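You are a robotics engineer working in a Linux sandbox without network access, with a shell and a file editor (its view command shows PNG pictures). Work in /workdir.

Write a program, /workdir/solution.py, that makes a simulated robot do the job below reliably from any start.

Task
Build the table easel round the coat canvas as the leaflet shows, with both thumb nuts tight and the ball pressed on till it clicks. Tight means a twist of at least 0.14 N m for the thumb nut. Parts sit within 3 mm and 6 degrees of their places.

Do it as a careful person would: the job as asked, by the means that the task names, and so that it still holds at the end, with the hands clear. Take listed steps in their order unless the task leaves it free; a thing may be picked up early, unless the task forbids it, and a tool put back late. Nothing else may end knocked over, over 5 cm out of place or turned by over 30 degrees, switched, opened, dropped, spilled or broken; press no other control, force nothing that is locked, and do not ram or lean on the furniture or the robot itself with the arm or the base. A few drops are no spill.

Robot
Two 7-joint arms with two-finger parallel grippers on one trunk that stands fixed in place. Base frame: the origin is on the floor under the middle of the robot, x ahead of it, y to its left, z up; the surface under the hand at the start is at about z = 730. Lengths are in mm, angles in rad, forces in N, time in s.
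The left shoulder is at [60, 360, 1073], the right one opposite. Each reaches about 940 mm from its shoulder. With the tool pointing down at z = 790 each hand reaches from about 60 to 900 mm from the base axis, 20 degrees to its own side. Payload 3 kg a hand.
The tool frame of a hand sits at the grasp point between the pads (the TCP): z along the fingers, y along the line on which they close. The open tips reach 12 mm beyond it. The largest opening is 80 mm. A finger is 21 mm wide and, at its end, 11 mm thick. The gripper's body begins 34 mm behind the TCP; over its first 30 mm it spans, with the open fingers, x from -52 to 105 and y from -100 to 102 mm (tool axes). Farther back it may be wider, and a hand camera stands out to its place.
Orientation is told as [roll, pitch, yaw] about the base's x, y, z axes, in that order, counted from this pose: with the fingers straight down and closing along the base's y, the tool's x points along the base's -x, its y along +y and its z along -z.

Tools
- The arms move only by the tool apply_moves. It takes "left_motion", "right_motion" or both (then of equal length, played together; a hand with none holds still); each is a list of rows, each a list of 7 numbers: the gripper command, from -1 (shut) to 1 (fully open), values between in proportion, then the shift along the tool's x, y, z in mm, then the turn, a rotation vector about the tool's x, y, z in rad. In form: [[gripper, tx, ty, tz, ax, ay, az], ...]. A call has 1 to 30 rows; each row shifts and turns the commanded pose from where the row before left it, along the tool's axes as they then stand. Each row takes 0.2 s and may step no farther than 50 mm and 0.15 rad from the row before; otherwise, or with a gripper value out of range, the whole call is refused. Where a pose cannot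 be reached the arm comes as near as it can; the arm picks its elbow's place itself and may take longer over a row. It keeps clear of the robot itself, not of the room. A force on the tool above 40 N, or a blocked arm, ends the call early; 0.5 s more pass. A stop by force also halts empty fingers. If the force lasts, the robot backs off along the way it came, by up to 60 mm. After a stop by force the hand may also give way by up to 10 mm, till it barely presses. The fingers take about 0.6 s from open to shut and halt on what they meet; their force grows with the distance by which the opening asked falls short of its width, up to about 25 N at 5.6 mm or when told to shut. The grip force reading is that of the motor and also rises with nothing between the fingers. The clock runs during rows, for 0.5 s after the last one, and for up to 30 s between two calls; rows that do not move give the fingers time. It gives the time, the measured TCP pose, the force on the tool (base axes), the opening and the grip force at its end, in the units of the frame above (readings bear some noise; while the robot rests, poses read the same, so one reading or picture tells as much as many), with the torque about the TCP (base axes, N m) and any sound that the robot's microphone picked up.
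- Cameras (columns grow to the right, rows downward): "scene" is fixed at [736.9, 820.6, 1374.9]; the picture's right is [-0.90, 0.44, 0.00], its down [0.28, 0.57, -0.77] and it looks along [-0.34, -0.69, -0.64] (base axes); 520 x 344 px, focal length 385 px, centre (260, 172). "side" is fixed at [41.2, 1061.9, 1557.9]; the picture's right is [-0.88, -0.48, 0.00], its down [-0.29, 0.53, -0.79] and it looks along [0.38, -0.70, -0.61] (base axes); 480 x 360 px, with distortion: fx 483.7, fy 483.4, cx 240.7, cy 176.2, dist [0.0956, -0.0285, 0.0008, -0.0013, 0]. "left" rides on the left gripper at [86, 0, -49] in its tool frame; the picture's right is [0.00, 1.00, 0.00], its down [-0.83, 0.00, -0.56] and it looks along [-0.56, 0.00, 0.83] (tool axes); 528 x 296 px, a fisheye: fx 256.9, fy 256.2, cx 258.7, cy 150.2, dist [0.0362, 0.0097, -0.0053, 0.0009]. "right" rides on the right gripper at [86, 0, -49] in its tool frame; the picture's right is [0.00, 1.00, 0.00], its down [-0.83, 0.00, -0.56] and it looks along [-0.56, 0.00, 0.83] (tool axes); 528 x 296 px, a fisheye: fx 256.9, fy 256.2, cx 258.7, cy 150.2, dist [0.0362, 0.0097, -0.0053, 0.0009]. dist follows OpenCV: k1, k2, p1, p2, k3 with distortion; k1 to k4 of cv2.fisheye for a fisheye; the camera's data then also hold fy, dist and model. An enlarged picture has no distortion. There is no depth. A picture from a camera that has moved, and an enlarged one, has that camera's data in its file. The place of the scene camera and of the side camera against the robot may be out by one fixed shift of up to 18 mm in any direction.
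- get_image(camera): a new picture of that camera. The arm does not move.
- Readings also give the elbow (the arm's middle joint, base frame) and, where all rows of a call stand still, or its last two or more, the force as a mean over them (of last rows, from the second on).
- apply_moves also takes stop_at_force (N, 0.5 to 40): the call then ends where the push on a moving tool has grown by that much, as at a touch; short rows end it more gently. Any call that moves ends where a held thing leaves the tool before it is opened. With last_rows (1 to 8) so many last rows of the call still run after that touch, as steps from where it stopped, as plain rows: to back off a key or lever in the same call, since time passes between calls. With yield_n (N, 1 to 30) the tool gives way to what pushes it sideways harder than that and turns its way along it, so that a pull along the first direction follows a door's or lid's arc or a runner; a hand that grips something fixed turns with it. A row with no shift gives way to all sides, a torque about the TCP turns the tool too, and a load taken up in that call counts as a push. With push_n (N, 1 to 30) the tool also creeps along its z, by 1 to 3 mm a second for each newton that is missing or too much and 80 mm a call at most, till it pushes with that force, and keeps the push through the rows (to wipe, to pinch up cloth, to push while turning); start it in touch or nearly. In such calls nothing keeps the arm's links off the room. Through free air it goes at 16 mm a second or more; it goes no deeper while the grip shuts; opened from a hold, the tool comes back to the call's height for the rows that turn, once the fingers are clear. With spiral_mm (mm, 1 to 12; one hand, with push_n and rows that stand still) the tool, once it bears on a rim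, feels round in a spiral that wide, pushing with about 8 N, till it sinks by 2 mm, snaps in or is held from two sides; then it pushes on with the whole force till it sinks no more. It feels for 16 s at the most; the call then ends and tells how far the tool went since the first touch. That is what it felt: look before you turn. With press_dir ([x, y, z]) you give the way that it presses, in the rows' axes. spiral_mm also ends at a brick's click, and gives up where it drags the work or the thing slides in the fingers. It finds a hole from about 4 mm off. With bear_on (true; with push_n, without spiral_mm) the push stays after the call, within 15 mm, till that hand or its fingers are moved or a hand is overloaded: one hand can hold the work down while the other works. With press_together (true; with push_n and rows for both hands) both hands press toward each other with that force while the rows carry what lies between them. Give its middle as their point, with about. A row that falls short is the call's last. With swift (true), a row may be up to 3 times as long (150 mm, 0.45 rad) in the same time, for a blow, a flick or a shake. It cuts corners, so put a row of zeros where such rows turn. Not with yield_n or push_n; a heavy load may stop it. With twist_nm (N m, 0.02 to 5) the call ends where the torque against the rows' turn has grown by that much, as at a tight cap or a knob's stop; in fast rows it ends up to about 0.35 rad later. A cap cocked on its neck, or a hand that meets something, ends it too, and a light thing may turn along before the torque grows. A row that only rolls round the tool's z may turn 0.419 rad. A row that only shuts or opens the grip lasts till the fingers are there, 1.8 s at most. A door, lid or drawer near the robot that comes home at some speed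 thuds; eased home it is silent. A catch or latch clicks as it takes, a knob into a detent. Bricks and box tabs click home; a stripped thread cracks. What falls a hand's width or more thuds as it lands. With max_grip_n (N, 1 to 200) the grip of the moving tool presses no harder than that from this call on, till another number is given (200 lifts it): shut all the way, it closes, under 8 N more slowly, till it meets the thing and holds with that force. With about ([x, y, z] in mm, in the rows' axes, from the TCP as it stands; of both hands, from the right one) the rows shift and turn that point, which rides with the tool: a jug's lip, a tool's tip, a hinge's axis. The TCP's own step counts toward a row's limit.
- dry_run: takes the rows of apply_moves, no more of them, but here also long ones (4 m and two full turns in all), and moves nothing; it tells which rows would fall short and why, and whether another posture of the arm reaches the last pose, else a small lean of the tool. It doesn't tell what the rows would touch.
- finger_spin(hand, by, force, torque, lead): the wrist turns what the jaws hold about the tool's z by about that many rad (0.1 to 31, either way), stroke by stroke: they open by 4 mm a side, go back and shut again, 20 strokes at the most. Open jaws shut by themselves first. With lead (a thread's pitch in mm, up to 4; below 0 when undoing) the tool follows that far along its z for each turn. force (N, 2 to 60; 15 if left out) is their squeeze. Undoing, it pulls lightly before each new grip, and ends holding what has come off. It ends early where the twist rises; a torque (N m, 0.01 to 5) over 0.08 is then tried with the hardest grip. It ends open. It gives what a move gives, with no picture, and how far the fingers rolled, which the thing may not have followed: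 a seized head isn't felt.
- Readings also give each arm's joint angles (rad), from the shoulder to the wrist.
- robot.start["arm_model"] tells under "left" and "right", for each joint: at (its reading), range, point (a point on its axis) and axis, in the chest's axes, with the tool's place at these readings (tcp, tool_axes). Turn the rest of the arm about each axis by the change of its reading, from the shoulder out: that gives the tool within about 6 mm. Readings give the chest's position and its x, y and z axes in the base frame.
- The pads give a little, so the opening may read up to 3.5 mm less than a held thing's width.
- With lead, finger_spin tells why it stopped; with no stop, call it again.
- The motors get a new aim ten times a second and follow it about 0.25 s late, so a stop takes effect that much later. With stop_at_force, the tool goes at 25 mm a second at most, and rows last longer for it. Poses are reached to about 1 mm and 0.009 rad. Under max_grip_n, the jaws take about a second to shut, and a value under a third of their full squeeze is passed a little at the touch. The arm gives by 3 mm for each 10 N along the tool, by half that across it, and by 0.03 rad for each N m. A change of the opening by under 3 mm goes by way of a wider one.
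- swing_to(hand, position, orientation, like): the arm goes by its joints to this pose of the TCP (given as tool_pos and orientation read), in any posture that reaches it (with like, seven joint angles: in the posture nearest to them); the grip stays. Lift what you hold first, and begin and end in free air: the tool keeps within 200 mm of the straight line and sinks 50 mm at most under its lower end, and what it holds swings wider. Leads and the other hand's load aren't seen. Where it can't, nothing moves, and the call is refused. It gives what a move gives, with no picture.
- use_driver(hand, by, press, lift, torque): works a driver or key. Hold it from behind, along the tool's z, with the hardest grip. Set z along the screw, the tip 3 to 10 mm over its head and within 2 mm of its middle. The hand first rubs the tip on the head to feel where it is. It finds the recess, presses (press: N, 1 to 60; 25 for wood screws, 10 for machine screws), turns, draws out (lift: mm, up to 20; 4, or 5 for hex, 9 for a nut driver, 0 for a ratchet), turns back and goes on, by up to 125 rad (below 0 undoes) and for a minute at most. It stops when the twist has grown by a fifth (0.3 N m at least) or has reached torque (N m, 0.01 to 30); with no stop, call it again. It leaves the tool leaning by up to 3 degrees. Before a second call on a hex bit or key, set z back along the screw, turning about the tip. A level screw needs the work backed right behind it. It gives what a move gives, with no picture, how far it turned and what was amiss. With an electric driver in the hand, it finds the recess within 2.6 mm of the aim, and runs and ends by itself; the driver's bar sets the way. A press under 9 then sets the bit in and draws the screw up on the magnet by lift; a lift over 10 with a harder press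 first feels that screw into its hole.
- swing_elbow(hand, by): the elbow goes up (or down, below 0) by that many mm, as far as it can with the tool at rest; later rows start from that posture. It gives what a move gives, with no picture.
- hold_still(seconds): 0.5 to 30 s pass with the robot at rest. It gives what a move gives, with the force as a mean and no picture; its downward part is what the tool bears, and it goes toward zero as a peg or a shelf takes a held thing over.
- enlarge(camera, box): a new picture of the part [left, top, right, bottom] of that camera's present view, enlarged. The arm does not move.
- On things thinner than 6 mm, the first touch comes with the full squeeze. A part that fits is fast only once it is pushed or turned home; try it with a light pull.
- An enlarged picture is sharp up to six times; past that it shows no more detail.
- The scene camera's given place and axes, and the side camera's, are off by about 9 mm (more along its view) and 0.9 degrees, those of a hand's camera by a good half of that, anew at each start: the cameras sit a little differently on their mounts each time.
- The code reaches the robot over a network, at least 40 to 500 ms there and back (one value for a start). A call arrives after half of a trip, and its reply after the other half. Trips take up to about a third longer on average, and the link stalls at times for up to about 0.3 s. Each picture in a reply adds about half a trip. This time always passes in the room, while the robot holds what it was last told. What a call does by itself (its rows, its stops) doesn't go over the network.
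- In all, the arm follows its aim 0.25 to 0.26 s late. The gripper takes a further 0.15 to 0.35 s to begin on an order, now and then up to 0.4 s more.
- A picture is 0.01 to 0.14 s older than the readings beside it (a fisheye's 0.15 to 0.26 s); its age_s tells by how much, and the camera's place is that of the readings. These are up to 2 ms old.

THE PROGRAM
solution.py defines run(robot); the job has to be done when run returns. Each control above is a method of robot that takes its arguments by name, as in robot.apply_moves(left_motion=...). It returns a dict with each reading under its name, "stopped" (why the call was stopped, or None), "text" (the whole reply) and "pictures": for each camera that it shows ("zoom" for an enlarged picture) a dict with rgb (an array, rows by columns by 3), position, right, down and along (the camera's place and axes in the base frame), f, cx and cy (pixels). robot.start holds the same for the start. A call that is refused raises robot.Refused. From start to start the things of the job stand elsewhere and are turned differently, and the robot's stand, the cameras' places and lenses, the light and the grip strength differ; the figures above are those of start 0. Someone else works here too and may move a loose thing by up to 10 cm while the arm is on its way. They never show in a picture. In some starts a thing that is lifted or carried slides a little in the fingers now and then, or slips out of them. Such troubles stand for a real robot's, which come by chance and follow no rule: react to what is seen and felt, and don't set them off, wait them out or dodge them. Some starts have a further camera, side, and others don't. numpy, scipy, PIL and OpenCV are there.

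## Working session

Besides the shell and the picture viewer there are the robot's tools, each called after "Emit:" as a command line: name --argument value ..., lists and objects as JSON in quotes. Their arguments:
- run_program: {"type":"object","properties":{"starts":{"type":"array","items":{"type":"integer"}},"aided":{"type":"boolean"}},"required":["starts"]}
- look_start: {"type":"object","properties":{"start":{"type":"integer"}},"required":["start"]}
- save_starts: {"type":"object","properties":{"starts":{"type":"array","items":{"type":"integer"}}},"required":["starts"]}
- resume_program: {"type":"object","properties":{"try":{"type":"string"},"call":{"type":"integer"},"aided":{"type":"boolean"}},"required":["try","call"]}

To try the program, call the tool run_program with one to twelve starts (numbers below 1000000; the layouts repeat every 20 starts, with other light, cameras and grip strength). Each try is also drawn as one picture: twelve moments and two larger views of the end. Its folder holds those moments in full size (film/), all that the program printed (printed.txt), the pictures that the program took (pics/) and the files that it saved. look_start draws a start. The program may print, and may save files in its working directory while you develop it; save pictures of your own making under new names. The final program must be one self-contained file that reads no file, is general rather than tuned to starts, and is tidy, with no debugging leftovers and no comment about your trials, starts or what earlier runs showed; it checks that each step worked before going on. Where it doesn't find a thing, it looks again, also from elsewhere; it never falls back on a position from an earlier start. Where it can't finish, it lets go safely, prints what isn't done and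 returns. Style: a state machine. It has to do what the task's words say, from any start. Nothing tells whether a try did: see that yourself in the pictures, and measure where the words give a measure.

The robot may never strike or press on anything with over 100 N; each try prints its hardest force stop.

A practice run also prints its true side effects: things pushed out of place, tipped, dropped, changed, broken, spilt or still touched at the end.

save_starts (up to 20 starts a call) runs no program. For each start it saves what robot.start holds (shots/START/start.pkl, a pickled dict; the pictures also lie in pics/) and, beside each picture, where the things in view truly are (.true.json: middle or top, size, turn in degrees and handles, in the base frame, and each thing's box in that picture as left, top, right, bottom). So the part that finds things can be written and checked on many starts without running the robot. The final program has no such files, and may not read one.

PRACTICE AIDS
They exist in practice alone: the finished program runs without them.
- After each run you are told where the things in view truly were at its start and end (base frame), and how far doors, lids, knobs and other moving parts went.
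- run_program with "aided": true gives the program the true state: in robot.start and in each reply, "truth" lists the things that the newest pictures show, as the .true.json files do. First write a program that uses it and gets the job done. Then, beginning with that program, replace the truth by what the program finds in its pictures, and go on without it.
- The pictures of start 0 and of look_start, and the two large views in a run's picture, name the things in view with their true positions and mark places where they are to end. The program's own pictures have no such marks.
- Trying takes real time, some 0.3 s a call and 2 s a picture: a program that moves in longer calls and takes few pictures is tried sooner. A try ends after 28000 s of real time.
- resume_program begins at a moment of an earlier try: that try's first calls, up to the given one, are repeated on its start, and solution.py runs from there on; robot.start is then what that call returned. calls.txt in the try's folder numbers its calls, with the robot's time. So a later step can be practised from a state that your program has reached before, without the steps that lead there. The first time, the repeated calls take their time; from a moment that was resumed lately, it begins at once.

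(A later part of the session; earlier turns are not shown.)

```bash
cd /workdir && cat src/a_geometry.py src/b_parts.py
```

```text
import copy
import functools
import itertools

import cv2
import numpy as np
from scipy.spatial import ConvexHull
from scipy.spatial.transform import Rotation

# ---------------------------------------------------------------------------
# Poses (4 x 4 matrices, mm)
# ---------------------------------------------------------------------------

X, Y, Z = np.eye(3)
DEG = np.pi / 180


def unit(v):
    v = np.asarray(v, float)
    return v / np.maximum(np.linalg.norm(v, axis=-1, keepdims=True), 1e-12)


def rot(vector):
    return cv2.Rodrigues(np.asarray(vector, float))[0]


def rotvec(R):
    return Rotation.from_matrix(R[:3, :3]).as_rotvec()


def frame(p=(0, 0, 0), R=None):
    T = np.eye(4)
    T[:3, 3] = p
    if R is not None:
        T[:3, :3] = R
    return T


def turn(vector):
    return frame(R=rot(vector))


def inv(T):
    return frame(-T[:3, :3].T @ T[:3, 3], T[:3, :3].T)


def apply(T, points):
    return np.asarray(points, float) @ T[:3, :3].T + T[:3, 3]


def shifted(T, offset):
    return frame(T[:3, 3] + offset, T[:3, :3])


def gap(A, B):
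    """Distance and angle between two poses."""
    cosine = (np.trace(A[:3, :3].T @ B[:3, :3]) - 1) / 2
    return np.linalg.norm(A[:3, 3] - B[:3, 3]), np.arccos(np.clip(cosine, -1, 1))


def between(A, B, s):
    step = rotvec(A[:3, :3].T @ B[:3, :3])
    return frame(A[:3, 3] + s * (B[:3, 3] - A[:3, 3]), A[:3, :3] @ rot(s * step))


def swing(a, b):
    """The smallest rotation that takes direction a to direction b."""
    a, b = unit(a), unit(b)
    axis = np.cross(a, b)
    if np.linalg.norm(axis) < 1e-9:
        axis = np.cross(a, X if abs(a[0]) < 0.9 else Y)
    return rot(unit(axis) * np.arccos(np.clip(a @ b, -1, 1)))


def tool_frame(p, approach, closing):
    z = unit(approach)
    y = unit(closing - z * (z @ closing))
    return frame(p, np.column_stack([np.cross(y, z), y, z]))


# ---------------------------------------------------------------------------
# Shapes: convex solids with the edges that show in a picture
# ---------------------------------------------------------------------------

class Shape:
    """A rigid thing, put together from blocks, turned pieces and hole rims."""

    def __init__(self, step=3.0):
        self.step = step
        self.solids = []
        self.planes = []
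        self.lathes = []
        self.points = np.zeros((0, 3))
        self.tangents = np.zeros((0, 3))

    def solid(self, vertices):
        vertices = np.asarray(vertices, float)
        self.solids.append(vertices)
        self.planes.append(np.unique(ConvexHull(vertices).equations.round(5), axis=0))
        return self

    def line(self, a, b):
        a, b = np.array(a, float), np.array(b, float)
        n = int(max(3, np.linalg.norm(b - a) / self.step))
        s = np.linspace(0, 1, n + 2)[1:-1, None]
        self.points = np.vstack([self.points, a + s * (b - a)])
        self.tangents = np.vstack([self.tangents, np.tile(unit(b - a), (n, 1))])
        return self

    def rectangle(self, x, y, z):
        """An axis-parallel rectangle: two of x, y and z are ranges."""
        c = list(itertools.product(*[np.atleast_1d(v) for v in (x, y, z)]))
        for i, j in ((0, 1), (1, 3), (3, 2), (2, 0)):
            self.line(c[i], c[j])
        return self

    def circle(self, centre, radius, axis=Z):
        a = np.linspace(0, 2 * np.pi, int(max(16, 7 * radius / self.step)), endpoint=False)
        ring = np.column_stack([np.cos(a), np.sin(a), 0 * a]) @ swing(Z, axis).T
        self.points = np.vstack([self.points, np.add(centre, radius * ring)])
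        self.tangents = np.vstack([self.tangents, np.cross(axis, ring)])
        return self

    def block(self, x, y, z, edges='xyz', base=True):
        """A block with its edges along the named axes; base=False omits the lowest."""
        c = np.array(list(itertools.product(x, y, z)), float)
        for i, j in itertools.combinations(range(8), 2):
            along = np.flatnonzero(c[i] != c[j])
            if len(along) == 1 and 'xyz'[along[0]] in edges and (base or c[j, 2] != z[0]):
                self.line(c[i], c[j])
        return self.solid(c)

    def lathe(self, profile, at=(0, 0, 0), axis=Z):
        """A convex turned piece; the profile lists (radius, height) from below."""
        profile = np.array(profile, float)
        T = frame(at, swing(Z, axis))
        self.lathes.append((profile, T))
        a = np.linspace(0, 2 * np.pi, 16, endpoint=False)
        rings = [np.column_stack([r * np.cos(a), r * np.sin(a), z + 0 * a]) for r, z in profile]
        return self.solid(apply(T, np.vstack(rings)))

    def add(self, other, T):
        """Take in another shape at a pose."""
        for vertices in other.solids:
            self.solid(apply(T, vertices))
        self.lathes += [(profile, T @ place) for profile, place in other.lathes]
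        self.points = np.vstack([self.points, apply(T, other.points)])
        self.tangents = np.vstack([self.tangents, other.tangents @ T[:3, :3].T])
        return self

    def done(self, spacing=4.0):
        self.vertices = np.vstack(self.solids)
        low, high = self.vertices.min(0), self.vertices.max(0)
        self.centre = (low + high) / 2
        self.radius = np.linalg.norm(self.vertices - self.centre, axis=1).max()
        self.cloud = np.vstack([self._surface(v, spacing) for v in self.solids])
        return self

    @staticmethod
    def _surface(vertices, spacing):
        """Points that cover a solid's surface."""
        found = []
        for a, b, c in vertices[ConvexHull(vertices).simplices]:
            n = int(np.ceil(max(np.linalg.norm(e) for e in (b - a, c - a, c - b)) / spacing * 1.5))
            u, v = np.triu_indices(n + 1)
            found.append(a + np.outer(u, b - a) / n + np.outer(n - v, c - a) / n)
        found = np.vstack(found)
        _, first = np.unique(np.round(found / spacing), axis=0, return_index=True)
        return np.vstack([vertices[::1 + len(vertices) // 40], found[first]])

    def blocks(self, eye, points, shrink=0.3):
        """Which sight lines from eye to the points pass through the shape."""
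        hidden = np.zeros(len(points), bool)
        rays = points - eye
        for planes in self.planes:
            start = planes[:, :3] @ eye + planes[:, 3] + shrink
            rate = rays @ planes[:, :3].T
            rate[np.abs(rate) < 1e-9] = 1e-9
            t = -start / rate
            enter = np.where(rate < 0, t, 0).max(1)
            leave = np.where(rate > 0, t, 1).min(1)
            hidden |= enter < np.minimum(leave, 1)
        return hidden

    def _contour(self, profile, eye):
        """Outline points and tangents of a turned piece, seen from eye."""
        r, z = profile.T
        bearing, reach = np.arctan2(eye[1], eye[0]), max(np.hypot(eye[0], eye[1]), 1e-6)
        normal = unit(np.column_stack([np.diff(z), -np.diff(r)]))
        limit = (r[:-1] - normal[:, 1] / normal[:, 0] * (eye[2] - z[:-1])) / reach
        half = np.arccos(np.clip(limit, -1, 1))
        points, tangents = [], []
        for i in np.flatnonzero(np.abs(limit) < 1):
            for a in (bearing - half[i], bearing + half[i]):
                ends = np.column_stack([r[i:i + 2] * np.cos(a), r[i:i + 2] * np.sin(a), z[i:i + 2]])
                n = int(max(1, np.linalg.norm(ends[1] - ends[0]) / self.step))
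                points.append(ends[0] + np.outer((np.arange(n) + 0.5) / n, ends[1] - ends[0]))
                tangents.append(np.tile(unit(ends[1] - ends[0]), (n, 1)))
        half = np.r_[np.pi * (eye[2] < z[0]), half, np.pi * (eye[2] > z[-1])]
        for i in range(len(r)):
            n = int(abs(half[i + 1] - half[i]) * r[i] / self.step + 0.5)
            if n:
                a = half[i] + (half[i + 1] - half[i]) * (np.arange(n) + 0.5) / n
                a = np.r_[bearing - a, bearing + a]
                points.append(np.column_stack([r[i] * np.cos(a), r[i] * np.sin(a), z[i] + 0 * a]))
                tangents.append(np.column_stack([-np.sin(a), np.cos(a), 0 * a]))
        if not points:
            return np.zeros((0, 3)), np.zeros((0, 3))
        return np.vstack(points), np.vstack(tangents)

    def edges(self, eye):
        """Points and tangents of all edges that are in sight from eye."""
        points, tangents = [self.points], [self.tangents]
        for profile, T in self.lathes:
            p, t = self._contour(profile, apply(inv(T), eye))
            points.append(apply(T, p))
            tangents.append(t @ T[:3, :3].T)
        points, tangents = np.vstack(points), np.vstack(tangents)
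        seen = ~self.blocks(eye, points)
        return points[seen], tangents[seen]
# ---------------------------------------------------------------------------
# The kit. Each part's axes are those of the built easel: x to its back, z up.
# ---------------------------------------------------------------------------

DECK = 36.0                                            # top of the box over the mat
SOCKETS = frame((29.3, 0, 60.3), rot(8 * DEG * Y))     # between the two mouths; the easel leans back
POST_Y = 50.0
RING = (-50.0, -62.0)
CLIP_X, CLIP_Y = -56.5, (-6.0, 40.0)
SLOT_Z = (8.0, 31.0)
PEG_HOLE, SHOULDER = 35.0, 138.0                       # over an upright's foot


def make_socket_block():
    s = Shape(3.0).block((-16, 16), (-75, 75), (-25, 0), base=False)
    s.step = 1.5
    for y in (-POST_Y, POST_Y):
        s.rectangle((-7.3, 7.3), (y - 7.3, y + 7.3), 0)
    return s


def make_box():
    s = Shape(5.0).block((-77.5, 77.5), (-90, 90), (0, DECK), base=False).add(make_socket_block(), SOCKETS)
    s.step = 2.5
    s.rectangle(-77.5, (-29, 29), SLOT_Z)
    s.lathe([(21, DECK), (21, DECK + 6)], (*RING, 0)).circle((*RING, DECK + 6), 18).circle((*RING, DECK + 6), 21)
    for y in CLIP_Y:
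        s.block((CLIP_X - 12, CLIP_X + 12), (y - 3.6, y + 3.6), (DECK, DECK + 9), edges='')
        for x in (CLIP_X - 12, CLIP_X + 7):
            s.block((x, x + 5), (y - 3.6, y + 3.6), (DECK, DECK + 16), base=False)
    return s.done()


def make_upright():
    s = Shape().block((-7, 7), (-7, 7), (1.5, SHOULDER), base=False)
    s.block((-5.5, 5.5), (-5.5, 5.5), (0, 1.5), edges='').rectangle((-5.5, 5.5), (-5.5, 5.5), 0)
    s.step = 1.5
    s.lathe([(2.4, SHOULDER), (2.4, 165), (1.5, 166)])
    return s.circle((-7, 0, PEG_HOLE), 3.1, X).circle((7, 0, PEG_HOLE), 3.1, X).done()


def make_ledge():
    s = Shape().block((-38, 13), (-72, 72), (0, 12)).block((-38, -32.3), (-72, 72), (12, 16.7), base=False)
    s.block((-12.8, -8.5), (-38, 38), (12, 16.7), base=False)
    for y in (-POST_Y, POST_Y):
        s.rectangle((-7.5, 7.5), (y - 7.5, y + 7.5), 12)
    return s.done()


def make_rail():
    s = Shape().block((-13, 13), (-65, 65), (0, 18)).rectangle((-5.5, 5.5), (-9.5, 9.5), 18)
    return s.circle((0, -POST_Y, 18), 3.5).circle((0, POST_Y, 18), 3.5).done()


def make_mast():
    s = Shape().block((-5, 5), (-9, 9), (0, 88), edges='z').lathe([(3.5, 88), (3.5, 96.5), (2.2, 98)])
    return s.rectangle((-3.5, 3.5), (-7.5, 7.5), 0).rectangle((-4, 4), (-8, 8), 88).done()


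def make_clamp():
    s = Shape(2.0).block((-37, 11), (-22, 22), (0, 16)).block((-37, -33), (-22, 22), (-6, 0))
    return s.rectangle((-5.5, 5.5), (-9.5, 9.5), 16).done()


def make_drawer():
    s = Shape().block((0, 120), (-28, 28), (0, 3), edges='')
    for x, y in (((0, 6), (-28, 28)), ((113, 120), (-28, 28)), ((0, 120), (-28, -24)), ((0, 120), (24, 28))):
        s.block(x, y, (0, 22), edges='')
    s.rectangle((0, 119), (-28, 28), 0).rectangle((0, 119), (-28, 28), 22).rectangle((6, 113), (-24, 24), 22)
    for x, y in itertools.product((0, 119), (-28, 28)):
        s.line((x, y, 0), (x, y, 22))
    s.step = 1.5
    s.lathe([(2.5, 0), (2.5, 7)], (0, 0, 11), -X)
    return s.lathe([(4, 6), (6, 8), (6, 12), (4, 14)], (0, 0, 11), -X).done()


def make_peg():
    s = Shape(1.5).lathe([(1.6, 0), (2.8, 2.5), (2.8, 17)])
    return s.lathe([(6, 17), (6.45, 17.6), (6.45, 37), (4.8, 39)]).done()


def make_nut():
    s = Shape(1.5).lathe([(7, 0), (7, 4)]).lathe([(10.7, 4), (11.4, 4.7), (11.4, 13.3), (10.7, 14)])
    return s.circle((0, 0, 14), 3).circle((0, 0, 0), 3).done()


def make_ball():
    a = np.radians(np.arange(-56, 89, 16))
    s = Shape(1.5).lathe(np.column_stack([11.9 * np.cos(a), 11.8 + 11.9 * np.sin(a)]))
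    return s.lathe([(7.5, 0), (7.5, 3)]).circle((0, 0, 0), 3.7).done()


def make_pot():
    return Shape(2.0).lathe([(16, 0), (16.8, 1), (17, 30)]).circle((0, 0, 30), 15.3).circle((0, 0, 30), 17).done()


def make_brush():
    s = Shape(2.0).lathe([(2.8, -60), (4.5, -42), (5, -25), (5, 20), (3.8, 40)], axis=Y)
    return s.lathe([(3.8, 40), (3.6, 48), (0.6, 60)], axis=Y).done()


def make_canvas():
    return Shape(5.0).block((-8, 8), (-50, 50), (0, 150)).done()


SHAPES = {'box': make_box(), 'upright': make_upright(), 'ledge': make_ledge(), 'rail': make_rail(),
          'mast': make_mast(), 'clamp': make_clamp(), 'drawer': make_drawer(), 'peg': make_peg(),
          'nut': make_nut(), 'ball': make_ball(), 'pot': make_pot(), 'brush': make_brush(),
          'canvas': make_canvas()}
```

```bash
cd /workdir && cat src/c_vision.py src/d_arms.py dev/lib.py dev/mont.py
```

```text
# ---------------------------------------------------------------------------
# Pictures, and fitting a shape's edges to them
# ---------------------------------------------------------------------------

class View:
    """An undistorted picture with its camera's pose (x right, y down, z along)."""

    def __init__(self, picture, correction=np.eye(4)):
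        self.rgb = np.asarray(picture['rgb'])
        self.f = float(picture['f'])
        self.middle = np.array([picture['cx'], picture['cy']], float)
        self.given = camera_pose(picture)
        self.pose = self.given @ correction
        self.size = np.array(self.rgb.shape[1::-1])
        self.screens = []
        self._cache = {}

    def relative_to(self, carrier):
        """The same picture, told in the axes of something that moves."""
        other = copy.copy(self)
        other.pose = inv(carrier) @ self.pose
        other.screens = [(shape, inv(carrier) @ T) for shape, T in self.screens]
        return other

    @property
    def eye(self):
        return self.pose[:3, 3]

    def project(self, points):
        q = (np.asarray(points, float) - self.eye) @ self.pose[:3, :3]
        return self.f * q[..., :2] / np.maximum(q[..., 2:], 1.0) + self.middle

    def ray(self, pixels):
        xy = (np.asarray(pixels, float) - self.middle) / self.f
        return np.concatenate([xy, np.ones_like(xy[..., :1])], -1) @ self.pose[:3, :3].T

    def at_height(self, pixels, z):
        ray = self.ray(pixels)
        return self.eye + ray * (z - self.eye[2]) / ray[..., 2:]

    def scale(self, point):
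        """Pixels to the mm at a point."""
        return self.f / max((point - self.eye) @ self.pose[:3, 2], 20.0)

    def contains(self, pixels, margin=0):
        return ((pixels >= margin) & (pixels <= self.size - 1 - margin)).all(-1)

    def hidden(self, points, others=()):
        """Which points lie behind the hands or the other things."""
        hidden = np.zeros(len(points), bool)
        if len(points):
            for shape, T in [*self.screens, *others]:
                back = inv(T)
                eye, local = apply(back, self.eye), apply(back, points)
                rays = local - eye
                s = np.clip(rays @ (shape.centre - eye) / (rays ** 2).sum(1), 0, 1)
                near = np.linalg.norm(eye + s[:, None] * rays - shape.centre, axis=1) < shape.radius
                if near.any():
                    hidden[near] |= shape.blocks(eye, local[near])
        return hidden

    def tones(self, blur):
        """The picture as smoothed logarithms, with colour counting above brightness."""
        if blur not in self._cache:
            log = np.log(cv2.GaussianBlur(self.rgb.astype(np.float32), (0, 0), blur) + 25)
            grey = log.mean(2, keepdims=True)
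            self._cache[blur] = grey + 2.0 * (log - grey)
        return self._cache[blur]


def camera_pose(picture):
    axes = np.column_stack([picture['right'], picture['down'], picture['along']])
    u, _, vt = np.linalg.svd(axes.astype(float))
    return frame(picture['position'], u @ vt)


def sample(image, pixels):
    pixels = pixels.astype(np.float32)
    return cv2.remap(image, pixels[..., 0], pixels[..., 1], cv2.INTER_LINEAR,
                     borderMode=cv2.BORDER_REPLICATE)


def visible_edges(shape, pose, view, others=()):
    """A shape's edge points in a view: in its own axes, as pixels, and their normals."""
    points, tangents = shape.edges(apply(inv(pose), view.eye))
    world = apply(pose, points)
    pixels = view.project(world)
    along = view.project(world + tangents @ pose[:3, :3].T) - pixels
    keep = view.contains(pixels, 3) & (np.linalg.norm(along, axis=1) > 0.25 * view.scale(pose[:3, 3]))
    keep[keep] = ~view.hidden(world[keep], others)
    along = unit(along[keep])
    return points[keep], pixels[keep], np.column_stack([-along[:, 1], along[:, 0]])


def nearest_edges(view, pixels, normals, reach):
    """Offset (pixels) and strength of the picture's edge across each point."""
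    step = max(0.7, reach / 10)
    k = np.arange(-np.ceil(reach / step) - 2, np.ceil(reach / step) + 3) * step
    image = view.tones(0.6 if step < 1 else 1.0 if step < 2 else 1.8)
    across = pixels[:, None] + k[None, :, None] * normals[:, None]
    along = max(1.5, step) * np.column_stack([normals[:, 1], -normals[:, 0]])[:, None]
    profile = sum(sample(image, across + s * along) for s in (-1, 0, 1)) / 3
    change = np.linalg.norm(profile[:, 2:] - profile[:, :-2], axis=2)
    left, mid, right = change[:, :-2], change[:, 1:-1], change[:, 2:]
    merit = np.sqrt(mid) * np.exp(-0.5 * (k[2:-2] / reach) ** 2) * ((mid >= left) & (mid >= right))
    rows, best = np.arange(len(pixels)), merit.argmax(1)
    a, b, c = left[rows, best], mid[rows, best], right[rows, best]
    offset = k[2:-2][best] + step * np.clip(0.5 * (c - a) / np.maximum(2 * b - a - c, 1e-6), -0.5, 0.5)
    return offset, np.where(merit[rows, best] > 0, np.clip((b - 0.025) / 0.15, 0, 1), 0)


def pixel_rates(view, world, normals):
    """How far each pixel moves along its normal for a shift of its point."""
    q = (world - view.eye) @ view.pose[:3, :3]
    slope = -(normals * q[:, :2]).sum(1) / q[:, 2]
    return (view.f / q[:, 2:] * np.column_stack([normals, slope])) @ view.pose[:3, :3].T


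def nudge(pose, centre, step):
    """Shift a pose by step[:3] and turn it about centre by step[3:]."""
    R = rot(step[3:])
    return frame(R @ (pose[:3, 3] - centre) + centre + step[:3], R @ pose[:3, :3])


def robust_step(J, residual, weight, spread, prior, drift):
    """Weighted least squares that pays little heed to outliers."""
    step = np.zeros(J.shape[1])
    for _ in range(4):
        w = weight / (1 + ((residual - J @ step) / spread) ** 2)
        step = np.linalg.solve((J.T * w) @ J + prior, (J.T * w) @ residual - prior @ drift)
    return step


def fit(shape, pose, views, reaches=(4, 2.5, 1.5, 1, 0.6, 0.6), sigma=(10, 10, 10, 0.3, 0.3, 0.3),
        others=()):
    """Move a pose till the shape's edges lie on those of the views.

    reaches: how far (mm) edges are sought in each round; sigma: how far the
    pose is expected to be off along and about the three axes.
    """
    first = pose
    prior = np.diag(1 / np.square(sigma, dtype=float))
    for reach in reaches:
        centre = apply(pose, shape.centre)
        J, residual, weight = [], [], []
        for view in views:
            points, pixels, normals = visible_edges(shape, pose, view, others)
            if len(points):
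                scale = view.scale(centre)
                offset, strength = nearest_edges(view, pixels, normals, max(reach * scale, 1.5))
                world = apply(pose, points)
                rates = pixel_rates(view, world, normals) / scale
                J.append(np.hstack([rates, np.cross(world - centre, rates)]))
                residual.append(offset / scale)
                weight.append(strength / (0.3 ** 2 + scale ** -2))
        if not J:
            break
        drift = np.r_[centre - apply(first, shape.centre), rotvec(pose @ inv(first))]
        pose = nudge(pose, centre, robust_step(np.vstack(J), np.concatenate(residual),
                                               np.concatenate(weight), 0.35 * reach, prior, drift))
    return pose


def agreement(shape, pose, views, others=(), within=0.5):
    """The share of a shape's visible edges that the views bear out, and their number."""
    found = []
    for view in views:
        points, pixels, normals = visible_edges(shape, pose, view, others)
        if len(points):
            near = max(within * view.scale(apply(pose, shape.centre)), 1.2)
            offset, strength = nearest_edges(view, pixels, normals, 1.5 * near)
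            found.append(np.sqrt(strength) * np.exp(-0.5 * (offset / near) ** 2))
    found = np.concatenate(found) if found else np.zeros(0)
    return found.sum() / (len(found) + 3), len(found)


def calibrate(things, views, reaches):
    """Fit the poses of things and the place of one hand's camera on its mount together.

    things is a list of (shape, pose); gives the new poses and the correction
    that goes with the camera's stated pose.
    """
    poses = [pose for _, pose in things]
    correction = inv(views[0].given) @ views[0].pose
    size = 6 + 6 * len(things)
    prior = np.diag(1 / np.square([6.] * 3 + [0.015] * 3 + [30, 30, 30, 0.1, 0.1, 0.1] * len(things)))
    for reach in reaches:
        J, residual, weight = [], [], []
        for view, (i, (shape, _)) in itertools.product(views, enumerate(things)):
            points, pixels, normals = visible_edges(shape, poses[i], view)
            if not len(points):
                continue
            centre, world = apply(poses[i], shape.centre), apply(poses[i], points)
            scale, R = view.scale(centre), view.pose[:3, :3]
            offset, strength = nearest_edges(view, pixels, normals, max(reach * scale, 1.5))
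            rates = pixel_rates(view, world, normals) / scale
            rows = np.zeros((len(points), size))
            rows[:, :6] = -np.hstack([rates @ R, np.cross(world - view.eye, rates) @ R])
            rows[:, 6 + 6 * i:12 + 6 * i] = np.hstack([rates, np.cross(world - centre, rates)])
            J.append(rows)
            residual.append(offset / scale)
            weight.append(strength / 0.5 ** 2)
        drift = np.r_[correction[:3, 3], rotvec(correction), np.zeros(size - 6)]
        step = robust_step(np.vstack(J), np.concatenate(residual), np.concatenate(weight),
                           0.35 * reach, prior, drift)
        correction = correction @ frame(step[:3], rot(step[3:6]))
        for view in views:
            view.pose = view.given @ correction
        poses = [nudge(pose, apply(pose, shape.centre), step[6 + 6 * i:12 + 6 * i])
                 for i, ((shape, _), pose) in enumerate(zip(things, poses))]
    return poses, correction
# ---------------------------------------------------------------------------
# The arms: their reach, their outline, and their commands
# ---------------------------------------------------------------------------

SIDES = ('left', 'right')
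TOOL_DOWN = np.diag([-1.0, 1.0, -1.0])
MOUNT = frame((86.2, 0, -48.6), tool_frame((0, 0, 0), (-0.5636, 0, 0.8260), (-0.8260, 0, -0.5636))[:3, :3])
LENS = (257.0, np.array([258.7, 150.2]), np.array([528, 296]))    # focal length, centre, size
FINGER_TIP = 10.0


class Trouble(Exception):
    """A step did not work out."""


class Dropped(Trouble):
    """The held part has left the fingers."""


def hand_boxes(opening):
    """The hand as boxes in tool axes: middles and half sizes. The first six are fingers."""
    w = opening / 2
    spans = [((-x, x), sorted((side * (w + inner), side * (w + outer))), z)
             for side in (-1, 1)
             for x, inner, outer, z in ((9, 0, 13, (-9, FINGER_TIP)), (10, 3, 19, (-20, -9)),
                                        (10.5, 5, 25, (-36, -20)))]
    spans += [((-21, 21), (-101, 102), (-60, -35)), ((-27, 27), (-101, 102), (-112, -60)),
              ((-52, -27), (-18, 18), (-83, -45)), ((88, 99), (-14, 14), (-82, -49)),
              ((74, 108), (-14, 14), (-78, -59)), ((27, 55), (-5, 5), (-100, -79)),
              ((55, 80), (-5, 5), (-89, -68)), ((-44, 44), (-92, 92), (-152, -110))]
    spans = np.array(spans, float)
    return spans.mean(2), (spans[..., 1] - spans[..., 0]) / 2


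def box_corners(middles, halves):
    signs = np.array(list(itertools.product((-1, 1), repeat=3)))
    return middles[:, None] + signs * halves[:, None]


def box_distance(points, middles, halves):
    """The least distance of the points from the boxes; below 0 inside."""
    if not len(points):
        return np.inf
    out = np.abs(points[:, None] - middles) - halves
    return (np.sqrt((np.maximum(out, 0) ** 2).sum(2)) + np.minimum(out.max(2), 0)).min()


@functools.lru_cache(maxsize=None)
def hand_shape(opening):
    shape = Shape()
    for corners in box_corners(*hand_boxes(opening)):
        shape.solid(corners)
    return shape.done(spacing=7.0)


@functools.lru_cache(maxsize=None)
def finger_shape(opening):
    """The fingers, a little enlarged, as they screen the hand's own camera."""
    shape = Shape()
    middles, halves = hand_boxes(opening)
    for corners in box_corners(middles[:6], halves[:6] + 1.2):
        shape.solid(corners)
    return shape.done(spacing=30.0)


class Chain:
    """One arm's joints, for many postures at a time."""

    def __init__(self, model, chest):
        self.at = np.array(model['at'])
        self.low, self.high = np.array(model['range']).T
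        self.points = apply(chest, model['point'])
        self.axes = unit(model['axis']) @ chest[:3, :3].T
        self.tool = chest @ frame(model['tcp'], np.array(model['tool_axes']).T)
        self.skews = np.array([np.cross(np.eye(3), a) for a in self.axes])

    def forward(self, q):
        """Tool poses, and the points and axes of the joints."""
        q = np.atleast_2d(q) - self.at
        R, t = np.tile(np.eye(3), (len(q), 1, 1)), np.zeros((len(q), 3))
        points, axes = [], []
        for angle, point, axis, K in zip(q.T, self.points, self.axes, self.skews):
            points.append(R @ point + t)
            axes.append(R @ axis)
            R = R @ (np.eye(3) + np.sin(angle)[:, None, None] * K
                     + (1 - np.cos(angle))[:, None, None] * (K @ K))
            t = points[-1] - R @ point
        T = np.tile(np.eye(4), (len(q), 1, 1))
        T[:, :3, :3], T[:, :3, 3] = R @ self.tool[:3, :3], R @ self.tool[:3, 3] + t
        return T, np.stack(points, 1), np.stack(axes, 1)

    def _guess(self, targets):
        """An elbow-up posture that faces each target, with the hand rolled to suit."""
        q = np.tile([0, 0.1, 0, 1.9, 0, 1.1, -0.8], (len(targets), 1))
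        out = targets[:, :3, 3] - 200 * targets[:, :3, 2] - self.points[0]
        q[:, 0] = np.arctan2(out[:, 1], out[:, 0]) * np.sign(self.axes[0, 2])
        T, _, axes = self.forward(q)
        D = T[:, :3, :3].transpose(0, 2, 1) @ targets[:, :3, :3]
        roll = np.arctan2(D[:, 1, 0] - D[:, 0, 1], D[:, 0, 0] + D[:, 1, 1])
        q[:, 6] += roll * np.sign((axes[:, 6] * T[:, :3, 2]).sum(1))
        return q

    def solve(self, targets, start=None):
        """Joint angles for the poses, and how much strain each means (inf: out of reach)."""
        targets = np.reshape(targets, (-1, 4, 4))
        q = self._guess(targets) if start is None else np.array(np.broadcast_to(start, (len(targets), 7)))
        middle, half = (self.high + self.low) / 2, (self.high - self.low) / 2
        for i in range(40):
            q = np.clip(q, self.low + 0.03, self.high - 0.03)
            T, points, axes = self.forward(q)
            error = np.hstack([(targets[:, :3, 3] - T[:, :3, 3]) / 300, Rotation.from_matrix(
                targets[:, :3, :3] @ T[:, :3, :3].transpose(0, 2, 1)).as_rotvec()])
            size = np.linalg.norm(error, axis=1)
            if i == 39 or (i > 15 and size.max() < 1e-3):
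                break
            J = np.concatenate([np.cross(axes, T[:, None, :3, 3] - points) / 300, axes], 2)
            pull = -(0.15 * q * [0, 0, 1, 0, 0.15, 0, 0] + 0.3 * ((q - middle) / half) ** 15) * (i < 28)
            wanted = error / np.maximum(1, size / 0.4)[:, None] - np.einsum('nji,nj->ni', J, pull)
            damped = J.transpose(0, 2, 1) @ J + 0.002 * np.eye(6)
            q = q + pull + (J @ np.linalg.solve(damped, wanted[..., None]))[..., 0]
        room = np.minimum(q - self.low, self.high - q)
        strain = ((np.maximum(0, 1 - room / 0.35) ** 2).sum(1) * 3 + 0.25 * q[:, 2] ** 2 + 0.08 * q[:, 4] ** 2
                  + 6 * np.maximum(0, 0.95 - q[:, 3]) ** 2 + 2 * np.maximum(0, 0.35 - q[:, 5]) ** 2)
        return q, np.where(size < 2e-3, strain, np.inf)

    def links(self, q):
        """Balls that cover the arm up to the hand: middles and radii."""
        T, points, _ = self.forward(q)
        shoulder, bend, elbow, wrist, last = points[0, [1, 2, 3, 4, 6]]
        back = T[0, :3, 2]
        pieces = [(shoulder, bend, 5, 75), (elbow, wrist, 10, 62),
                  (wrist, last - 112 * back, 4, 52), (last - 112 * back, last - 45 * back, 4, 47)]
        middles = np.vstack([np.linspace(a, b, n) for a, b, n, _ in pieces])
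        return middles, np.concatenate([np.full(n, r) for _, _, n, r in pieces])


class Arm:
    """One arm with its gripper and camera."""

    def __init__(self, rig, side):
        self.rig, self.side = rig, side
        self.outward = Y if side == 'left' else -Y
        self.chain = Chain(rig.start['arm_model'][side],
                           frame(rig.start['chest position'], np.array(rig.start['chest axes']).T))
        self.correction = np.eye(4)      # the camera's true place against its stated one
        self.held, self.grasp = None, None    # the part in the fingers, and the tool's pose in its axes
        self.read(rig.start)
        self.aim = self.pose             # best knowledge of the commanded pose
        self.grip = 1.0

    def read(self, reply):
        R = Rotation.from_euler('xyz', reply[self.side + '_orientation']).as_matrix() @ TOOL_DOWN
        self.pose = frame(reply[self.side + '_tool_pos'], R)
        self.q = np.array(reply[self.side + '_joint angles'])
        self.force = np.array(reply[self.side + '_ft_force'])
        self.opening = reply[self.side + '_opening']
        if self.held:
            self.held.pose = self.pose @ inv(self.grasp)

    def rows(self, poses, pace=45.0, turn_pace=0.14):
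        rows, last = [], self.aim
        for pose in poses:
            distance, angle = gap(last, pose)
            n, first = int(np.ceil(max(distance / pace, angle / turn_pace, 1e-6))), last
            for i in range(n):
                following = between(first, pose, (i + 1) / n)
                step, last = inv(last) @ following, following
                rows.append([self.grip, *map(float, step[:3, 3]), *map(float, rotvec(step))])
        return rows

    def send(self, rows, **options):
        reply = self.rig.call('apply_moves', **{self.side + '_motion': rows}, **options)
        if reply['stopped']:
            self.aim = self.pose
            if self.held and self.opening < 2.5:
                raise Dropped(f'the {self.held.kind} slipped out of the fingers')
        return reply

    def follow(self, poses, pace=45.0, **options):
        """Play poses one after the other; gives why the arm stopped early, or None."""
        rows = self.rows(poses, pace)
        for i in range(0, len(rows), 30):
            stopped = self.send(rows[i:i + 30], **options)['stopped']
            if stopped:
                return stopped
        self.aim = poses[-1]
        return None

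    def move(self, *poses, pace=45.0):
        """Go through free air."""
        stopped = self.follow(poses, pace)
        if stopped:
            raise Trouble(f'the {self.side} arm was stopped: {stopped}')
        distance, angle = gap(self.pose, poses[-1])
        self.aim = between(self.aim, self.pose, 0.5 if distance < 2 and angle < 0.015 else 1)
        if distance > 6 or angle > 0.05:
            raise Trouble(f'the {self.side} arm fell short by {distance:.0f} mm and {angle:.2f} rad')

    def settle(self, pose, away, within=0.5, tries=4):
        """Come to a pose closely, backing off by `away` for each new try."""
        for _ in range(tries):
            distance, angle = gap(self.pose, pose)
            if distance < within and angle < 0.006:
                return
            near = distance < 2 and angle < 0.015
            self.move(*([shifted(pose, away) @ turn(0.02 * Z)] if near else []), pose, pace=15)

    def feel(self, pose, force, pace=5.0):
        """Go slowly to a pose; tells whether a push of that force ended it first."""
        return bool(self.follow([pose], pace, stop_at_force=force))

    def reaches(self, poses):
        """Ask the robot whether it could play these poses from where it is."""
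        rows = self.rows(poses, 400.0, 0.8)
        try:
            return 'short' not in self.rig.robot.dry_run(**{self.side + '_motion': rows[:30]})['text']
        except self.rig.robot.Refused:
            return True

    def set_opening(self, width, **options):
        self.grip = float(np.clip(width / 40 - 1, -1, 1))
        self.send([[self.grip, 0, 0, 0, 0, 0, 0]], **options)

    def picture(self, point, size):
        """An enlarged picture of about size mm round a point."""
        focal, centre, frame_size = LENS
        q = apply(inv(self.pose @ MOUNT @ self.correction), point)
        off = max(np.hypot(q[0], q[1]), 1e-6)
        angle = np.arctan2(off, q[2])
        middle = centre + focal * angle * (1 + 0.036 * angle ** 2) * q[:2] / off
        half = float(np.clip(focal * np.arctan(size / 2 / np.linalg.norm(q)), 30, 147))
        middle = np.clip(middle, half, frame_size - half)
        box = [int(v) for v in (*(middle - half), *(middle + half))]
        picture = self.rig.robot.enlarge(camera=self.side, box=box)['pictures']['zoom']
        view = View(picture, self.correction)
        view.side = self.side
        self.pose = view.given @ inv(MOUNT)
        if self.held:
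            self.held.pose = self.pose @ inv(self.grasp)
        view.screens = [((finger_shape if arm is self else hand_shape)(round(arm.opening)), arm.pose)
                        for arm in self.rig.arms]
        return view


class Rig:
    """Both arms, kept up to date with each reply of the robot."""

    def __init__(self, robot):
        self.robot, self.start = robot, robot.start
        self.arms = [Arm(self, side) for side in SIDES]

    def other(self, arm):
        return self.arms[arm is self.arms[0]]

    def call(self, tool, **arguments):
        try:
            reply = getattr(self.robot, tool)(**arguments)
        except self.robot.Refused as refusal:
            raise Trouble(f'{tool} was refused: {refusal}') from None
        for arm in self.arms:
            arm.read(reply)
        return reply
import glob,pickle,sys,time
sys.path.insert(0,'/workdir/dev')
from mont import mont
for _f in sorted(glob.glob('/workdir/src/*.py')): exec(compile(open(_f).read(),_f,'exec'))
np.set_printoptions(precision=2,suppress=True,linewidth=160)
def overlay(view,things,up=1,col=(0,0,255),flip=True,others=(),label=None):
    im=view.rgb[:,:,::-1].copy()
    if up!=1: im=cv2.resize(im,None,fx=up,fy=up,interpolation=cv2.INTER_CUBIC)
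    for sh,T in things:
        p,px,n=visible_edges(sh,T,view,others)
        for q in px: cv2.circle(im,tuple(int(round(((v+0.5)*up-0.5)*16)) for v in q),14,col,-1,cv2.LINE_AA,4)
    if flip: im=im[::-1,::-1].copy()
    if label: cv2.putText(im,label,(5,20),0,0.6,(0,255,255),2)
    return im
def p6(T): return np.r_[T[:3,3],np.degrees(rotvec(T))]
def edge_report(sh,T,views,reach=1.2):
    """per straight edge: 3D offset of the real edge from the model's"""
    acc={}
    for v in views:
        p,px,n=visible_edges(sh,T,v)
        if not len(p): continue
        sc=v.scale(apply(T,sh.centre)); off,st=nearest_edges(v,px,n,reach*sc)
        r=pixel_rates(v,apply(T,p),n)@T[:3,:3]/sc
        for i in range(len(p)):
            j=np.flatnonzero((sh.points==p[i]).all(1))
            if not len(j): continue
            t=np.abs(sh.tangents[j[0]])
            if t.max()<0.99999: continue
            key=tuple('*' if t[a]>0.5 else round(float(p[i,a]),1) for a in range(3))
            acc.setdefault(key,[]).append((*r[i],off[i]/sc,st[i]))
    out=[]
    for k,a in sorted(acc.items(),key=lambda x:str(x[0])):
        a=np.array(a)
        if a[:,4].sum()<5: continue
        s=robust_step(a[:,:3],a[:,3],a[:,4],0.25,np.eye(3)*0.3,np.zeros(3))
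        out.append('('+' '.join('*' if k[i]=='*' else f'{k[i]:g}{s[i]:+.1f}' for i in range(3))+')')
    print(' '.join(out))
import pickle, numpy as np, cv2, sys
def mont(ims, cols, scale=1.0):
    h=max(i.shape[0] for i in ims); w=max(i.shape[1] for i in ims)
    rows=(len(ims)+cols-1)//cols
    M=np.zeros((rows*h,cols*w,3),np.uint8)
    for k,i in enumerate(ims):
        M[(k//cols)*h:(k//cols)*h+i.shape[0],(k%cols)*w:(k%cols)*w+i.shape[1]]=i
    if scale!=1: M=cv2.resize(M,None,fx=scale,fy=scale,interpolation=cv2.INTER_CUBIC if scale>1 else cv2.INTER_AREA)
    return M
if __name__=='__main__':
    ims=[]
    for s in range(20):
        d=pickle.load(open(f'shots/{s}/start.pkl','rb'))
        im=d['pictures']['scene']['rgb'][:,:,::-1].copy()
        cv2.putText(im,str(s),(5,20),0,0.7,(0,255,255),2)
        ims.append(im)
        print(s,d['left_tool_pos'],d['right_tool_pos'],d['left_orientation'],d['right_orientation'],d['chest position'],d['pictures']['scene']['position'],d['pictures']['scene']['f'],d['pictures']['scene']['rgb'].shape,list(d['pictures']), d['pictures']['left']['f'],d['pictures']['left']['rgb'].shape)
    cv2.imwrite('view/m0.png',mont(ims[:9],3)); cv2.imwrite('view/m1.png',mont(ims[9:],4))
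```

View /workdir/view/leaf.png

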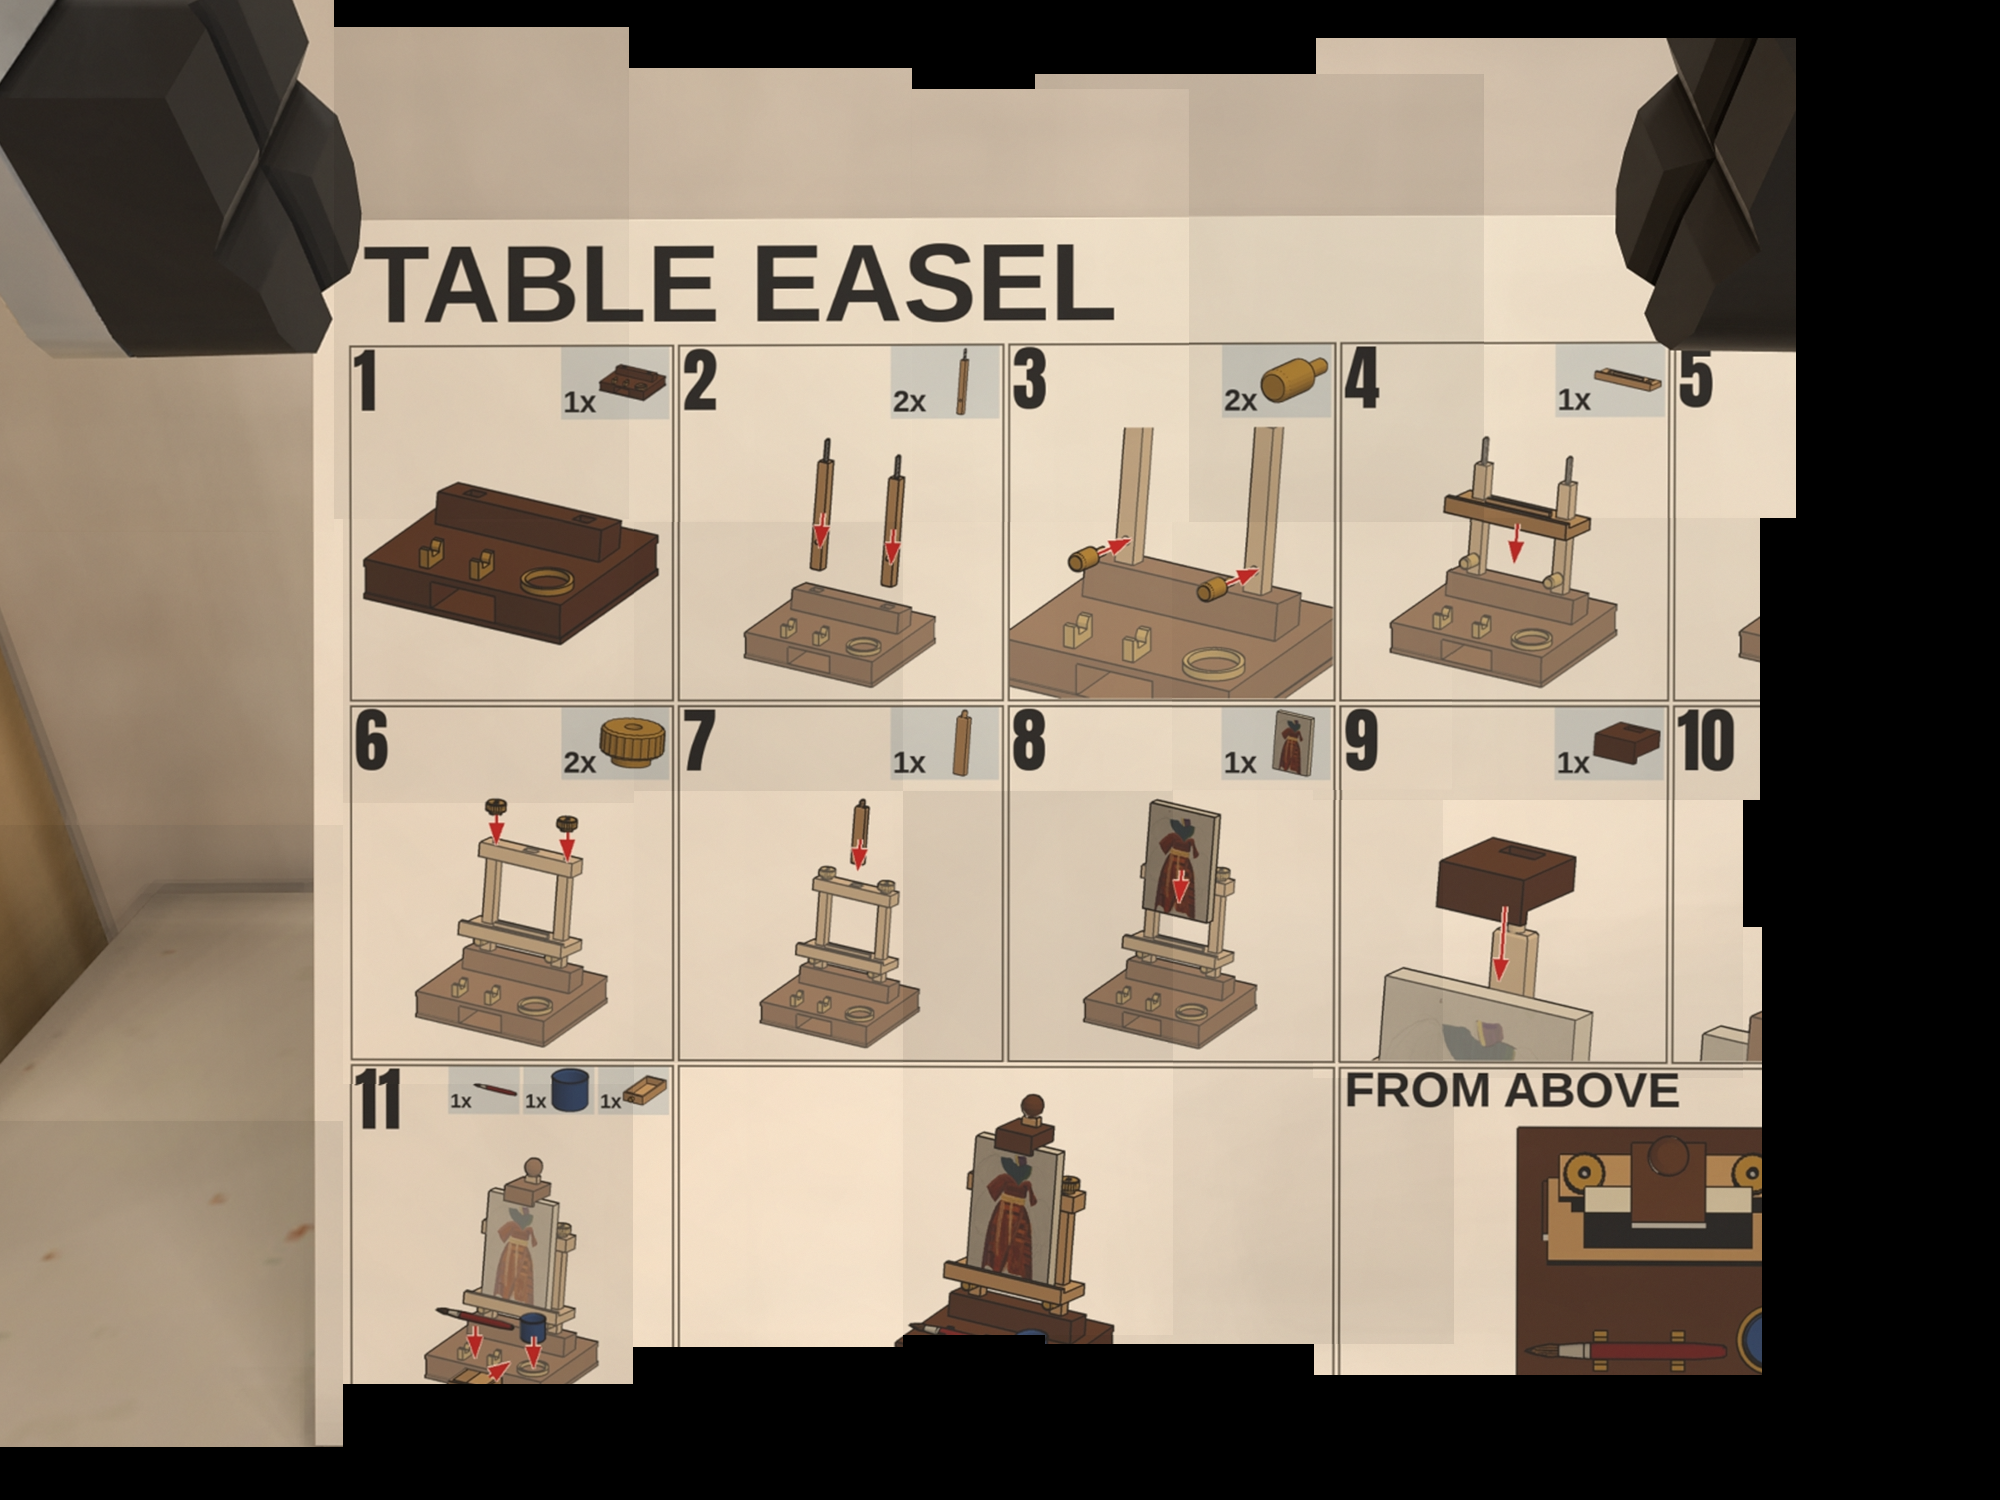

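View /workdir/start0/pics/000_scene.png

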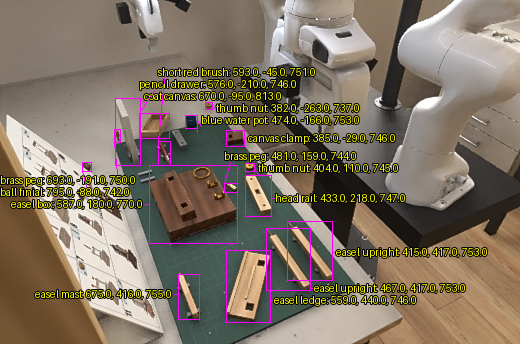

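```bash
cd /workdir && ls shots/0 shots/0/pics && python3 -c "
import json
d=json.load(open('shots/0/pics/000_scene.true.json'))
print(type(d)); 
for t in (d if isinstance(d,list) else d.get('things',d)): print(t)
" | cut -c1-330; cat solution.py; ls runs/007_start16; cat runs/007_start16/calls.txt | head -5
```

```text
shots/0:
pics
start.pkl

shots/0/pics:
000_left.json
000_left.png
000_left.true.json
000_right.json
000_right.png
000_right.true.json
000_scene.json
000_scene.png
000_scene.true.json
000_side.json
000_side.png
000_side.true.json
<class 'dict'>
{'name': 'easel upright', 'centre': [415.0, 417.0, 753.0], 'size': [14.0, 14.0, 166.0], 'yaw': 104.0, 'tilt': 90, 'foot_top_z': [746.0, 760.0], 'box': [287, 221, 332, 280]}
{'name': 'brass peg', 'centre': [693.0, -191.0, 750.0], 'size': [13.0, 13.0, 39.0], 'yaw': 138.0, 'tilt': 0, 'foot_top_z': [730.0, 769.0], 'box': [114, 129, 120, 142]}
{'name': 'easel upright', 'centre': [467.0, 417.0, 753.0], 'size': [14.0, 14.0, 166.0], 'yaw': 104.0, 'tilt': 90, 'foot_top_z': [746.0, 760.0], 'box': [266, 228, 310, 290]}
{'name': 'brass peg', 'centre': [481.0, 159.0, 744.0], 'size': [13.0, 13.0, 39.0], 'yaw': -157.0, 'tilt': 90, 'foot_top_z': [738.0, 751.0], 'box': [224, 183, 237, 192]}
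{'name': 'easel ledge', 'centre': [559.0, 440.0, 746.0], 'size': [144.0, 51.0, 17.0], 'yaw': 52.0, 'tilt': 0, 'foot_top_z': [738.0, 755.0], 'box': [226, 250, 270, 322]}
{'name': 'head rail', 'centre': [433.0, 218.0, 747.0], 'size': [130.0, 26.0, 18.0], 'yaw': 82.0, 'tilt': 0, 'foot_top_z': [738.0, 756.0], 'box': [245, 175, 271, 216]}
{'name': 'easel mast', 'centre': [675.0, 416.0, 755.0], 'size': [18.0, 10.0, 98.0], 'yaw': 148.0, 'tilt': 90, 'foot_top_z': [746.0, 764.0], 'box': [178, 274, 199, 319]}
{'name': 'coat canvas', 'centre': [670.0, -95.0, 813.0], 'size': [100.0, 16.0, 150.0], 'yaw': -90.0, 'tilt': 0, 'foot_top_z': [738.0, 888.0], 'box': [115, 98, 140, 165]}
{'name': 'canvas clamp', 'centre': [385.0, -29.0, 746.0], 'size': [44.0, 48.0, 22.0], 'yaw': -111.0, 'tilt': 8, 'foot_top_z': [732.0, 761.0], 'box': [226, 130, 244, 146]}
{'name': 'pencil drawer', 'centre': [576.0, -210.0, 746.0], 'size': [56.0, 134.0, 22.0], 'yaw': -30.0, 'tilt': 5, 'foot_top_z': [729.0, 763.0], 'box': [139, 113, 169, 138]}
{'name': 'blue water pot', 'centre': [474.0, -166.0, 753.0], 'size': [35.0, 34.0, 30.0], 'yaw': 28.0, 'tilt': 0, 'foot_top_z': [738.0, 768.0], 'box': [185, 115, 197, 128]}
{'name': 'short red brush', 'centre': [593.0, -45.0, 751.0], 'size': [10.0, 10.0, 120.0], 'yaw': -180.0, 'tilt': 90, 'foot_top_z': [745.0, 756.0], 'box': [158, 141, 170, 165]}
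{'name': 'thumb nut', 'centre': [404.0, 110.0, 745.0], 'size': [23.0, 23.0, 14.0], 'yaw': 21.0, 'tilt': 0, 'foot_top_z': [738.0, 752.0], 'box': [245, 163, 254, 171]}
{'name': 'thumb nut', 'centre': [382.0, -263.0, 737.0], 'size': [23.0, 23.0, 14.0], 'yaw': 48.0, 'tilt': 0, 'foot_top_z': [730.0, 744.0], 'box': [205, 102, 212, 109]}
{'name': 'ball finial', 'centre': [795.0, -88.0, 742.0], 'size': [24.0, 24.0, 24.0], 'yaw': 169.0, 'tilt': 0, 'foot_top_z': [730.0, 753.0], 'box': [82, 162, 91, 171]}
{'name': 'easel box', 'centre': [587.0, 180.0, 770.0], 'size': [180.0, 155.0, 63.0], 'yaw': -90.0, 'tilt': 0, 'foot_top_z': [738.0, 801.0], 'box': [149, 165, 237, 243]}
import sys,time,pickle
exec(open('/workdir/src/a_geometry.py').read())
R0=np.diag([-1.,1,-1])
def P(p,rpy): return frame(p,Rotation.from_euler('xyz',rpy).as_matrix()@R0)
def run(robot):
    cmd=P(robot.start['left_tool_pos'],robot.start['left_orientation'])
    log=[]
    def go(tag,poses,still=0,**kw):
        nonlocal cmd
        rows=[]
        for T in poses:
            d,a=gap(cmd,T); n=int(max(1,np.ceil(d/45),np.ceil(a/0.14))); A=cmd
            for i in range(n):
                B=between(A,T,(i+1)/n); D=inv(cmd)@B; cmd=B
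                rows.append([1.]+[float(v) for v in np.r_[D[:3,3],rotvec(D)]])
        rows+=[[1,0,0,0,0,0,0]]*still
        r=robot.apply_moves(left_motion=rows,**kw)
        M=P(r['left_tool_pos'],r['left_orientation'])
        log.append((tag,(M[:3,3]-cmd[:3,3]).round(1),(rotvec(M[:3,:3]@cmd[:3,:3].T)*1000).round(0),r['left_joint angles']))
    rng=np.random.default_rng(1)
    for k in range(5):
        T=P([600,150,950]+rng.uniform(-80,80,3),rng.uniform(-0.4,0.4,3))
        go('far',[T])
        for j in range(2): go('z3',[shifted(T,[0,0,3]),T])
        for j in range(2): go('z1.5',[shifted(T,[0,0,1.5]),T])
        for j in range(2): go('roll',[T@turn([0,0,0.02]),T])
        for j in range(2): go('roll2',[T@turn([0,0,0.04]),T])
        go('dn10',[shifted(T,[0,0,-10])]); go('dn20',[shifted(T,[0,0,-20])],stop_at_force=5); go('dn24',[shifted(T,[0,0,-24])],stop_at_force=5)
    with open('log.txt','w') as f:
        for l in log: print(l[0],*l[1],'|',*l[2].astype(int),file=f)
calls.txt
film
film.png
log.txt
pics
printed.txt
solution.py
1 1.4 s apply_moves
2 2.6 s apply_moves
3 3.8 s apply_moves
4 5.0 s apply_moves
5 6.2 s apply_moves
```

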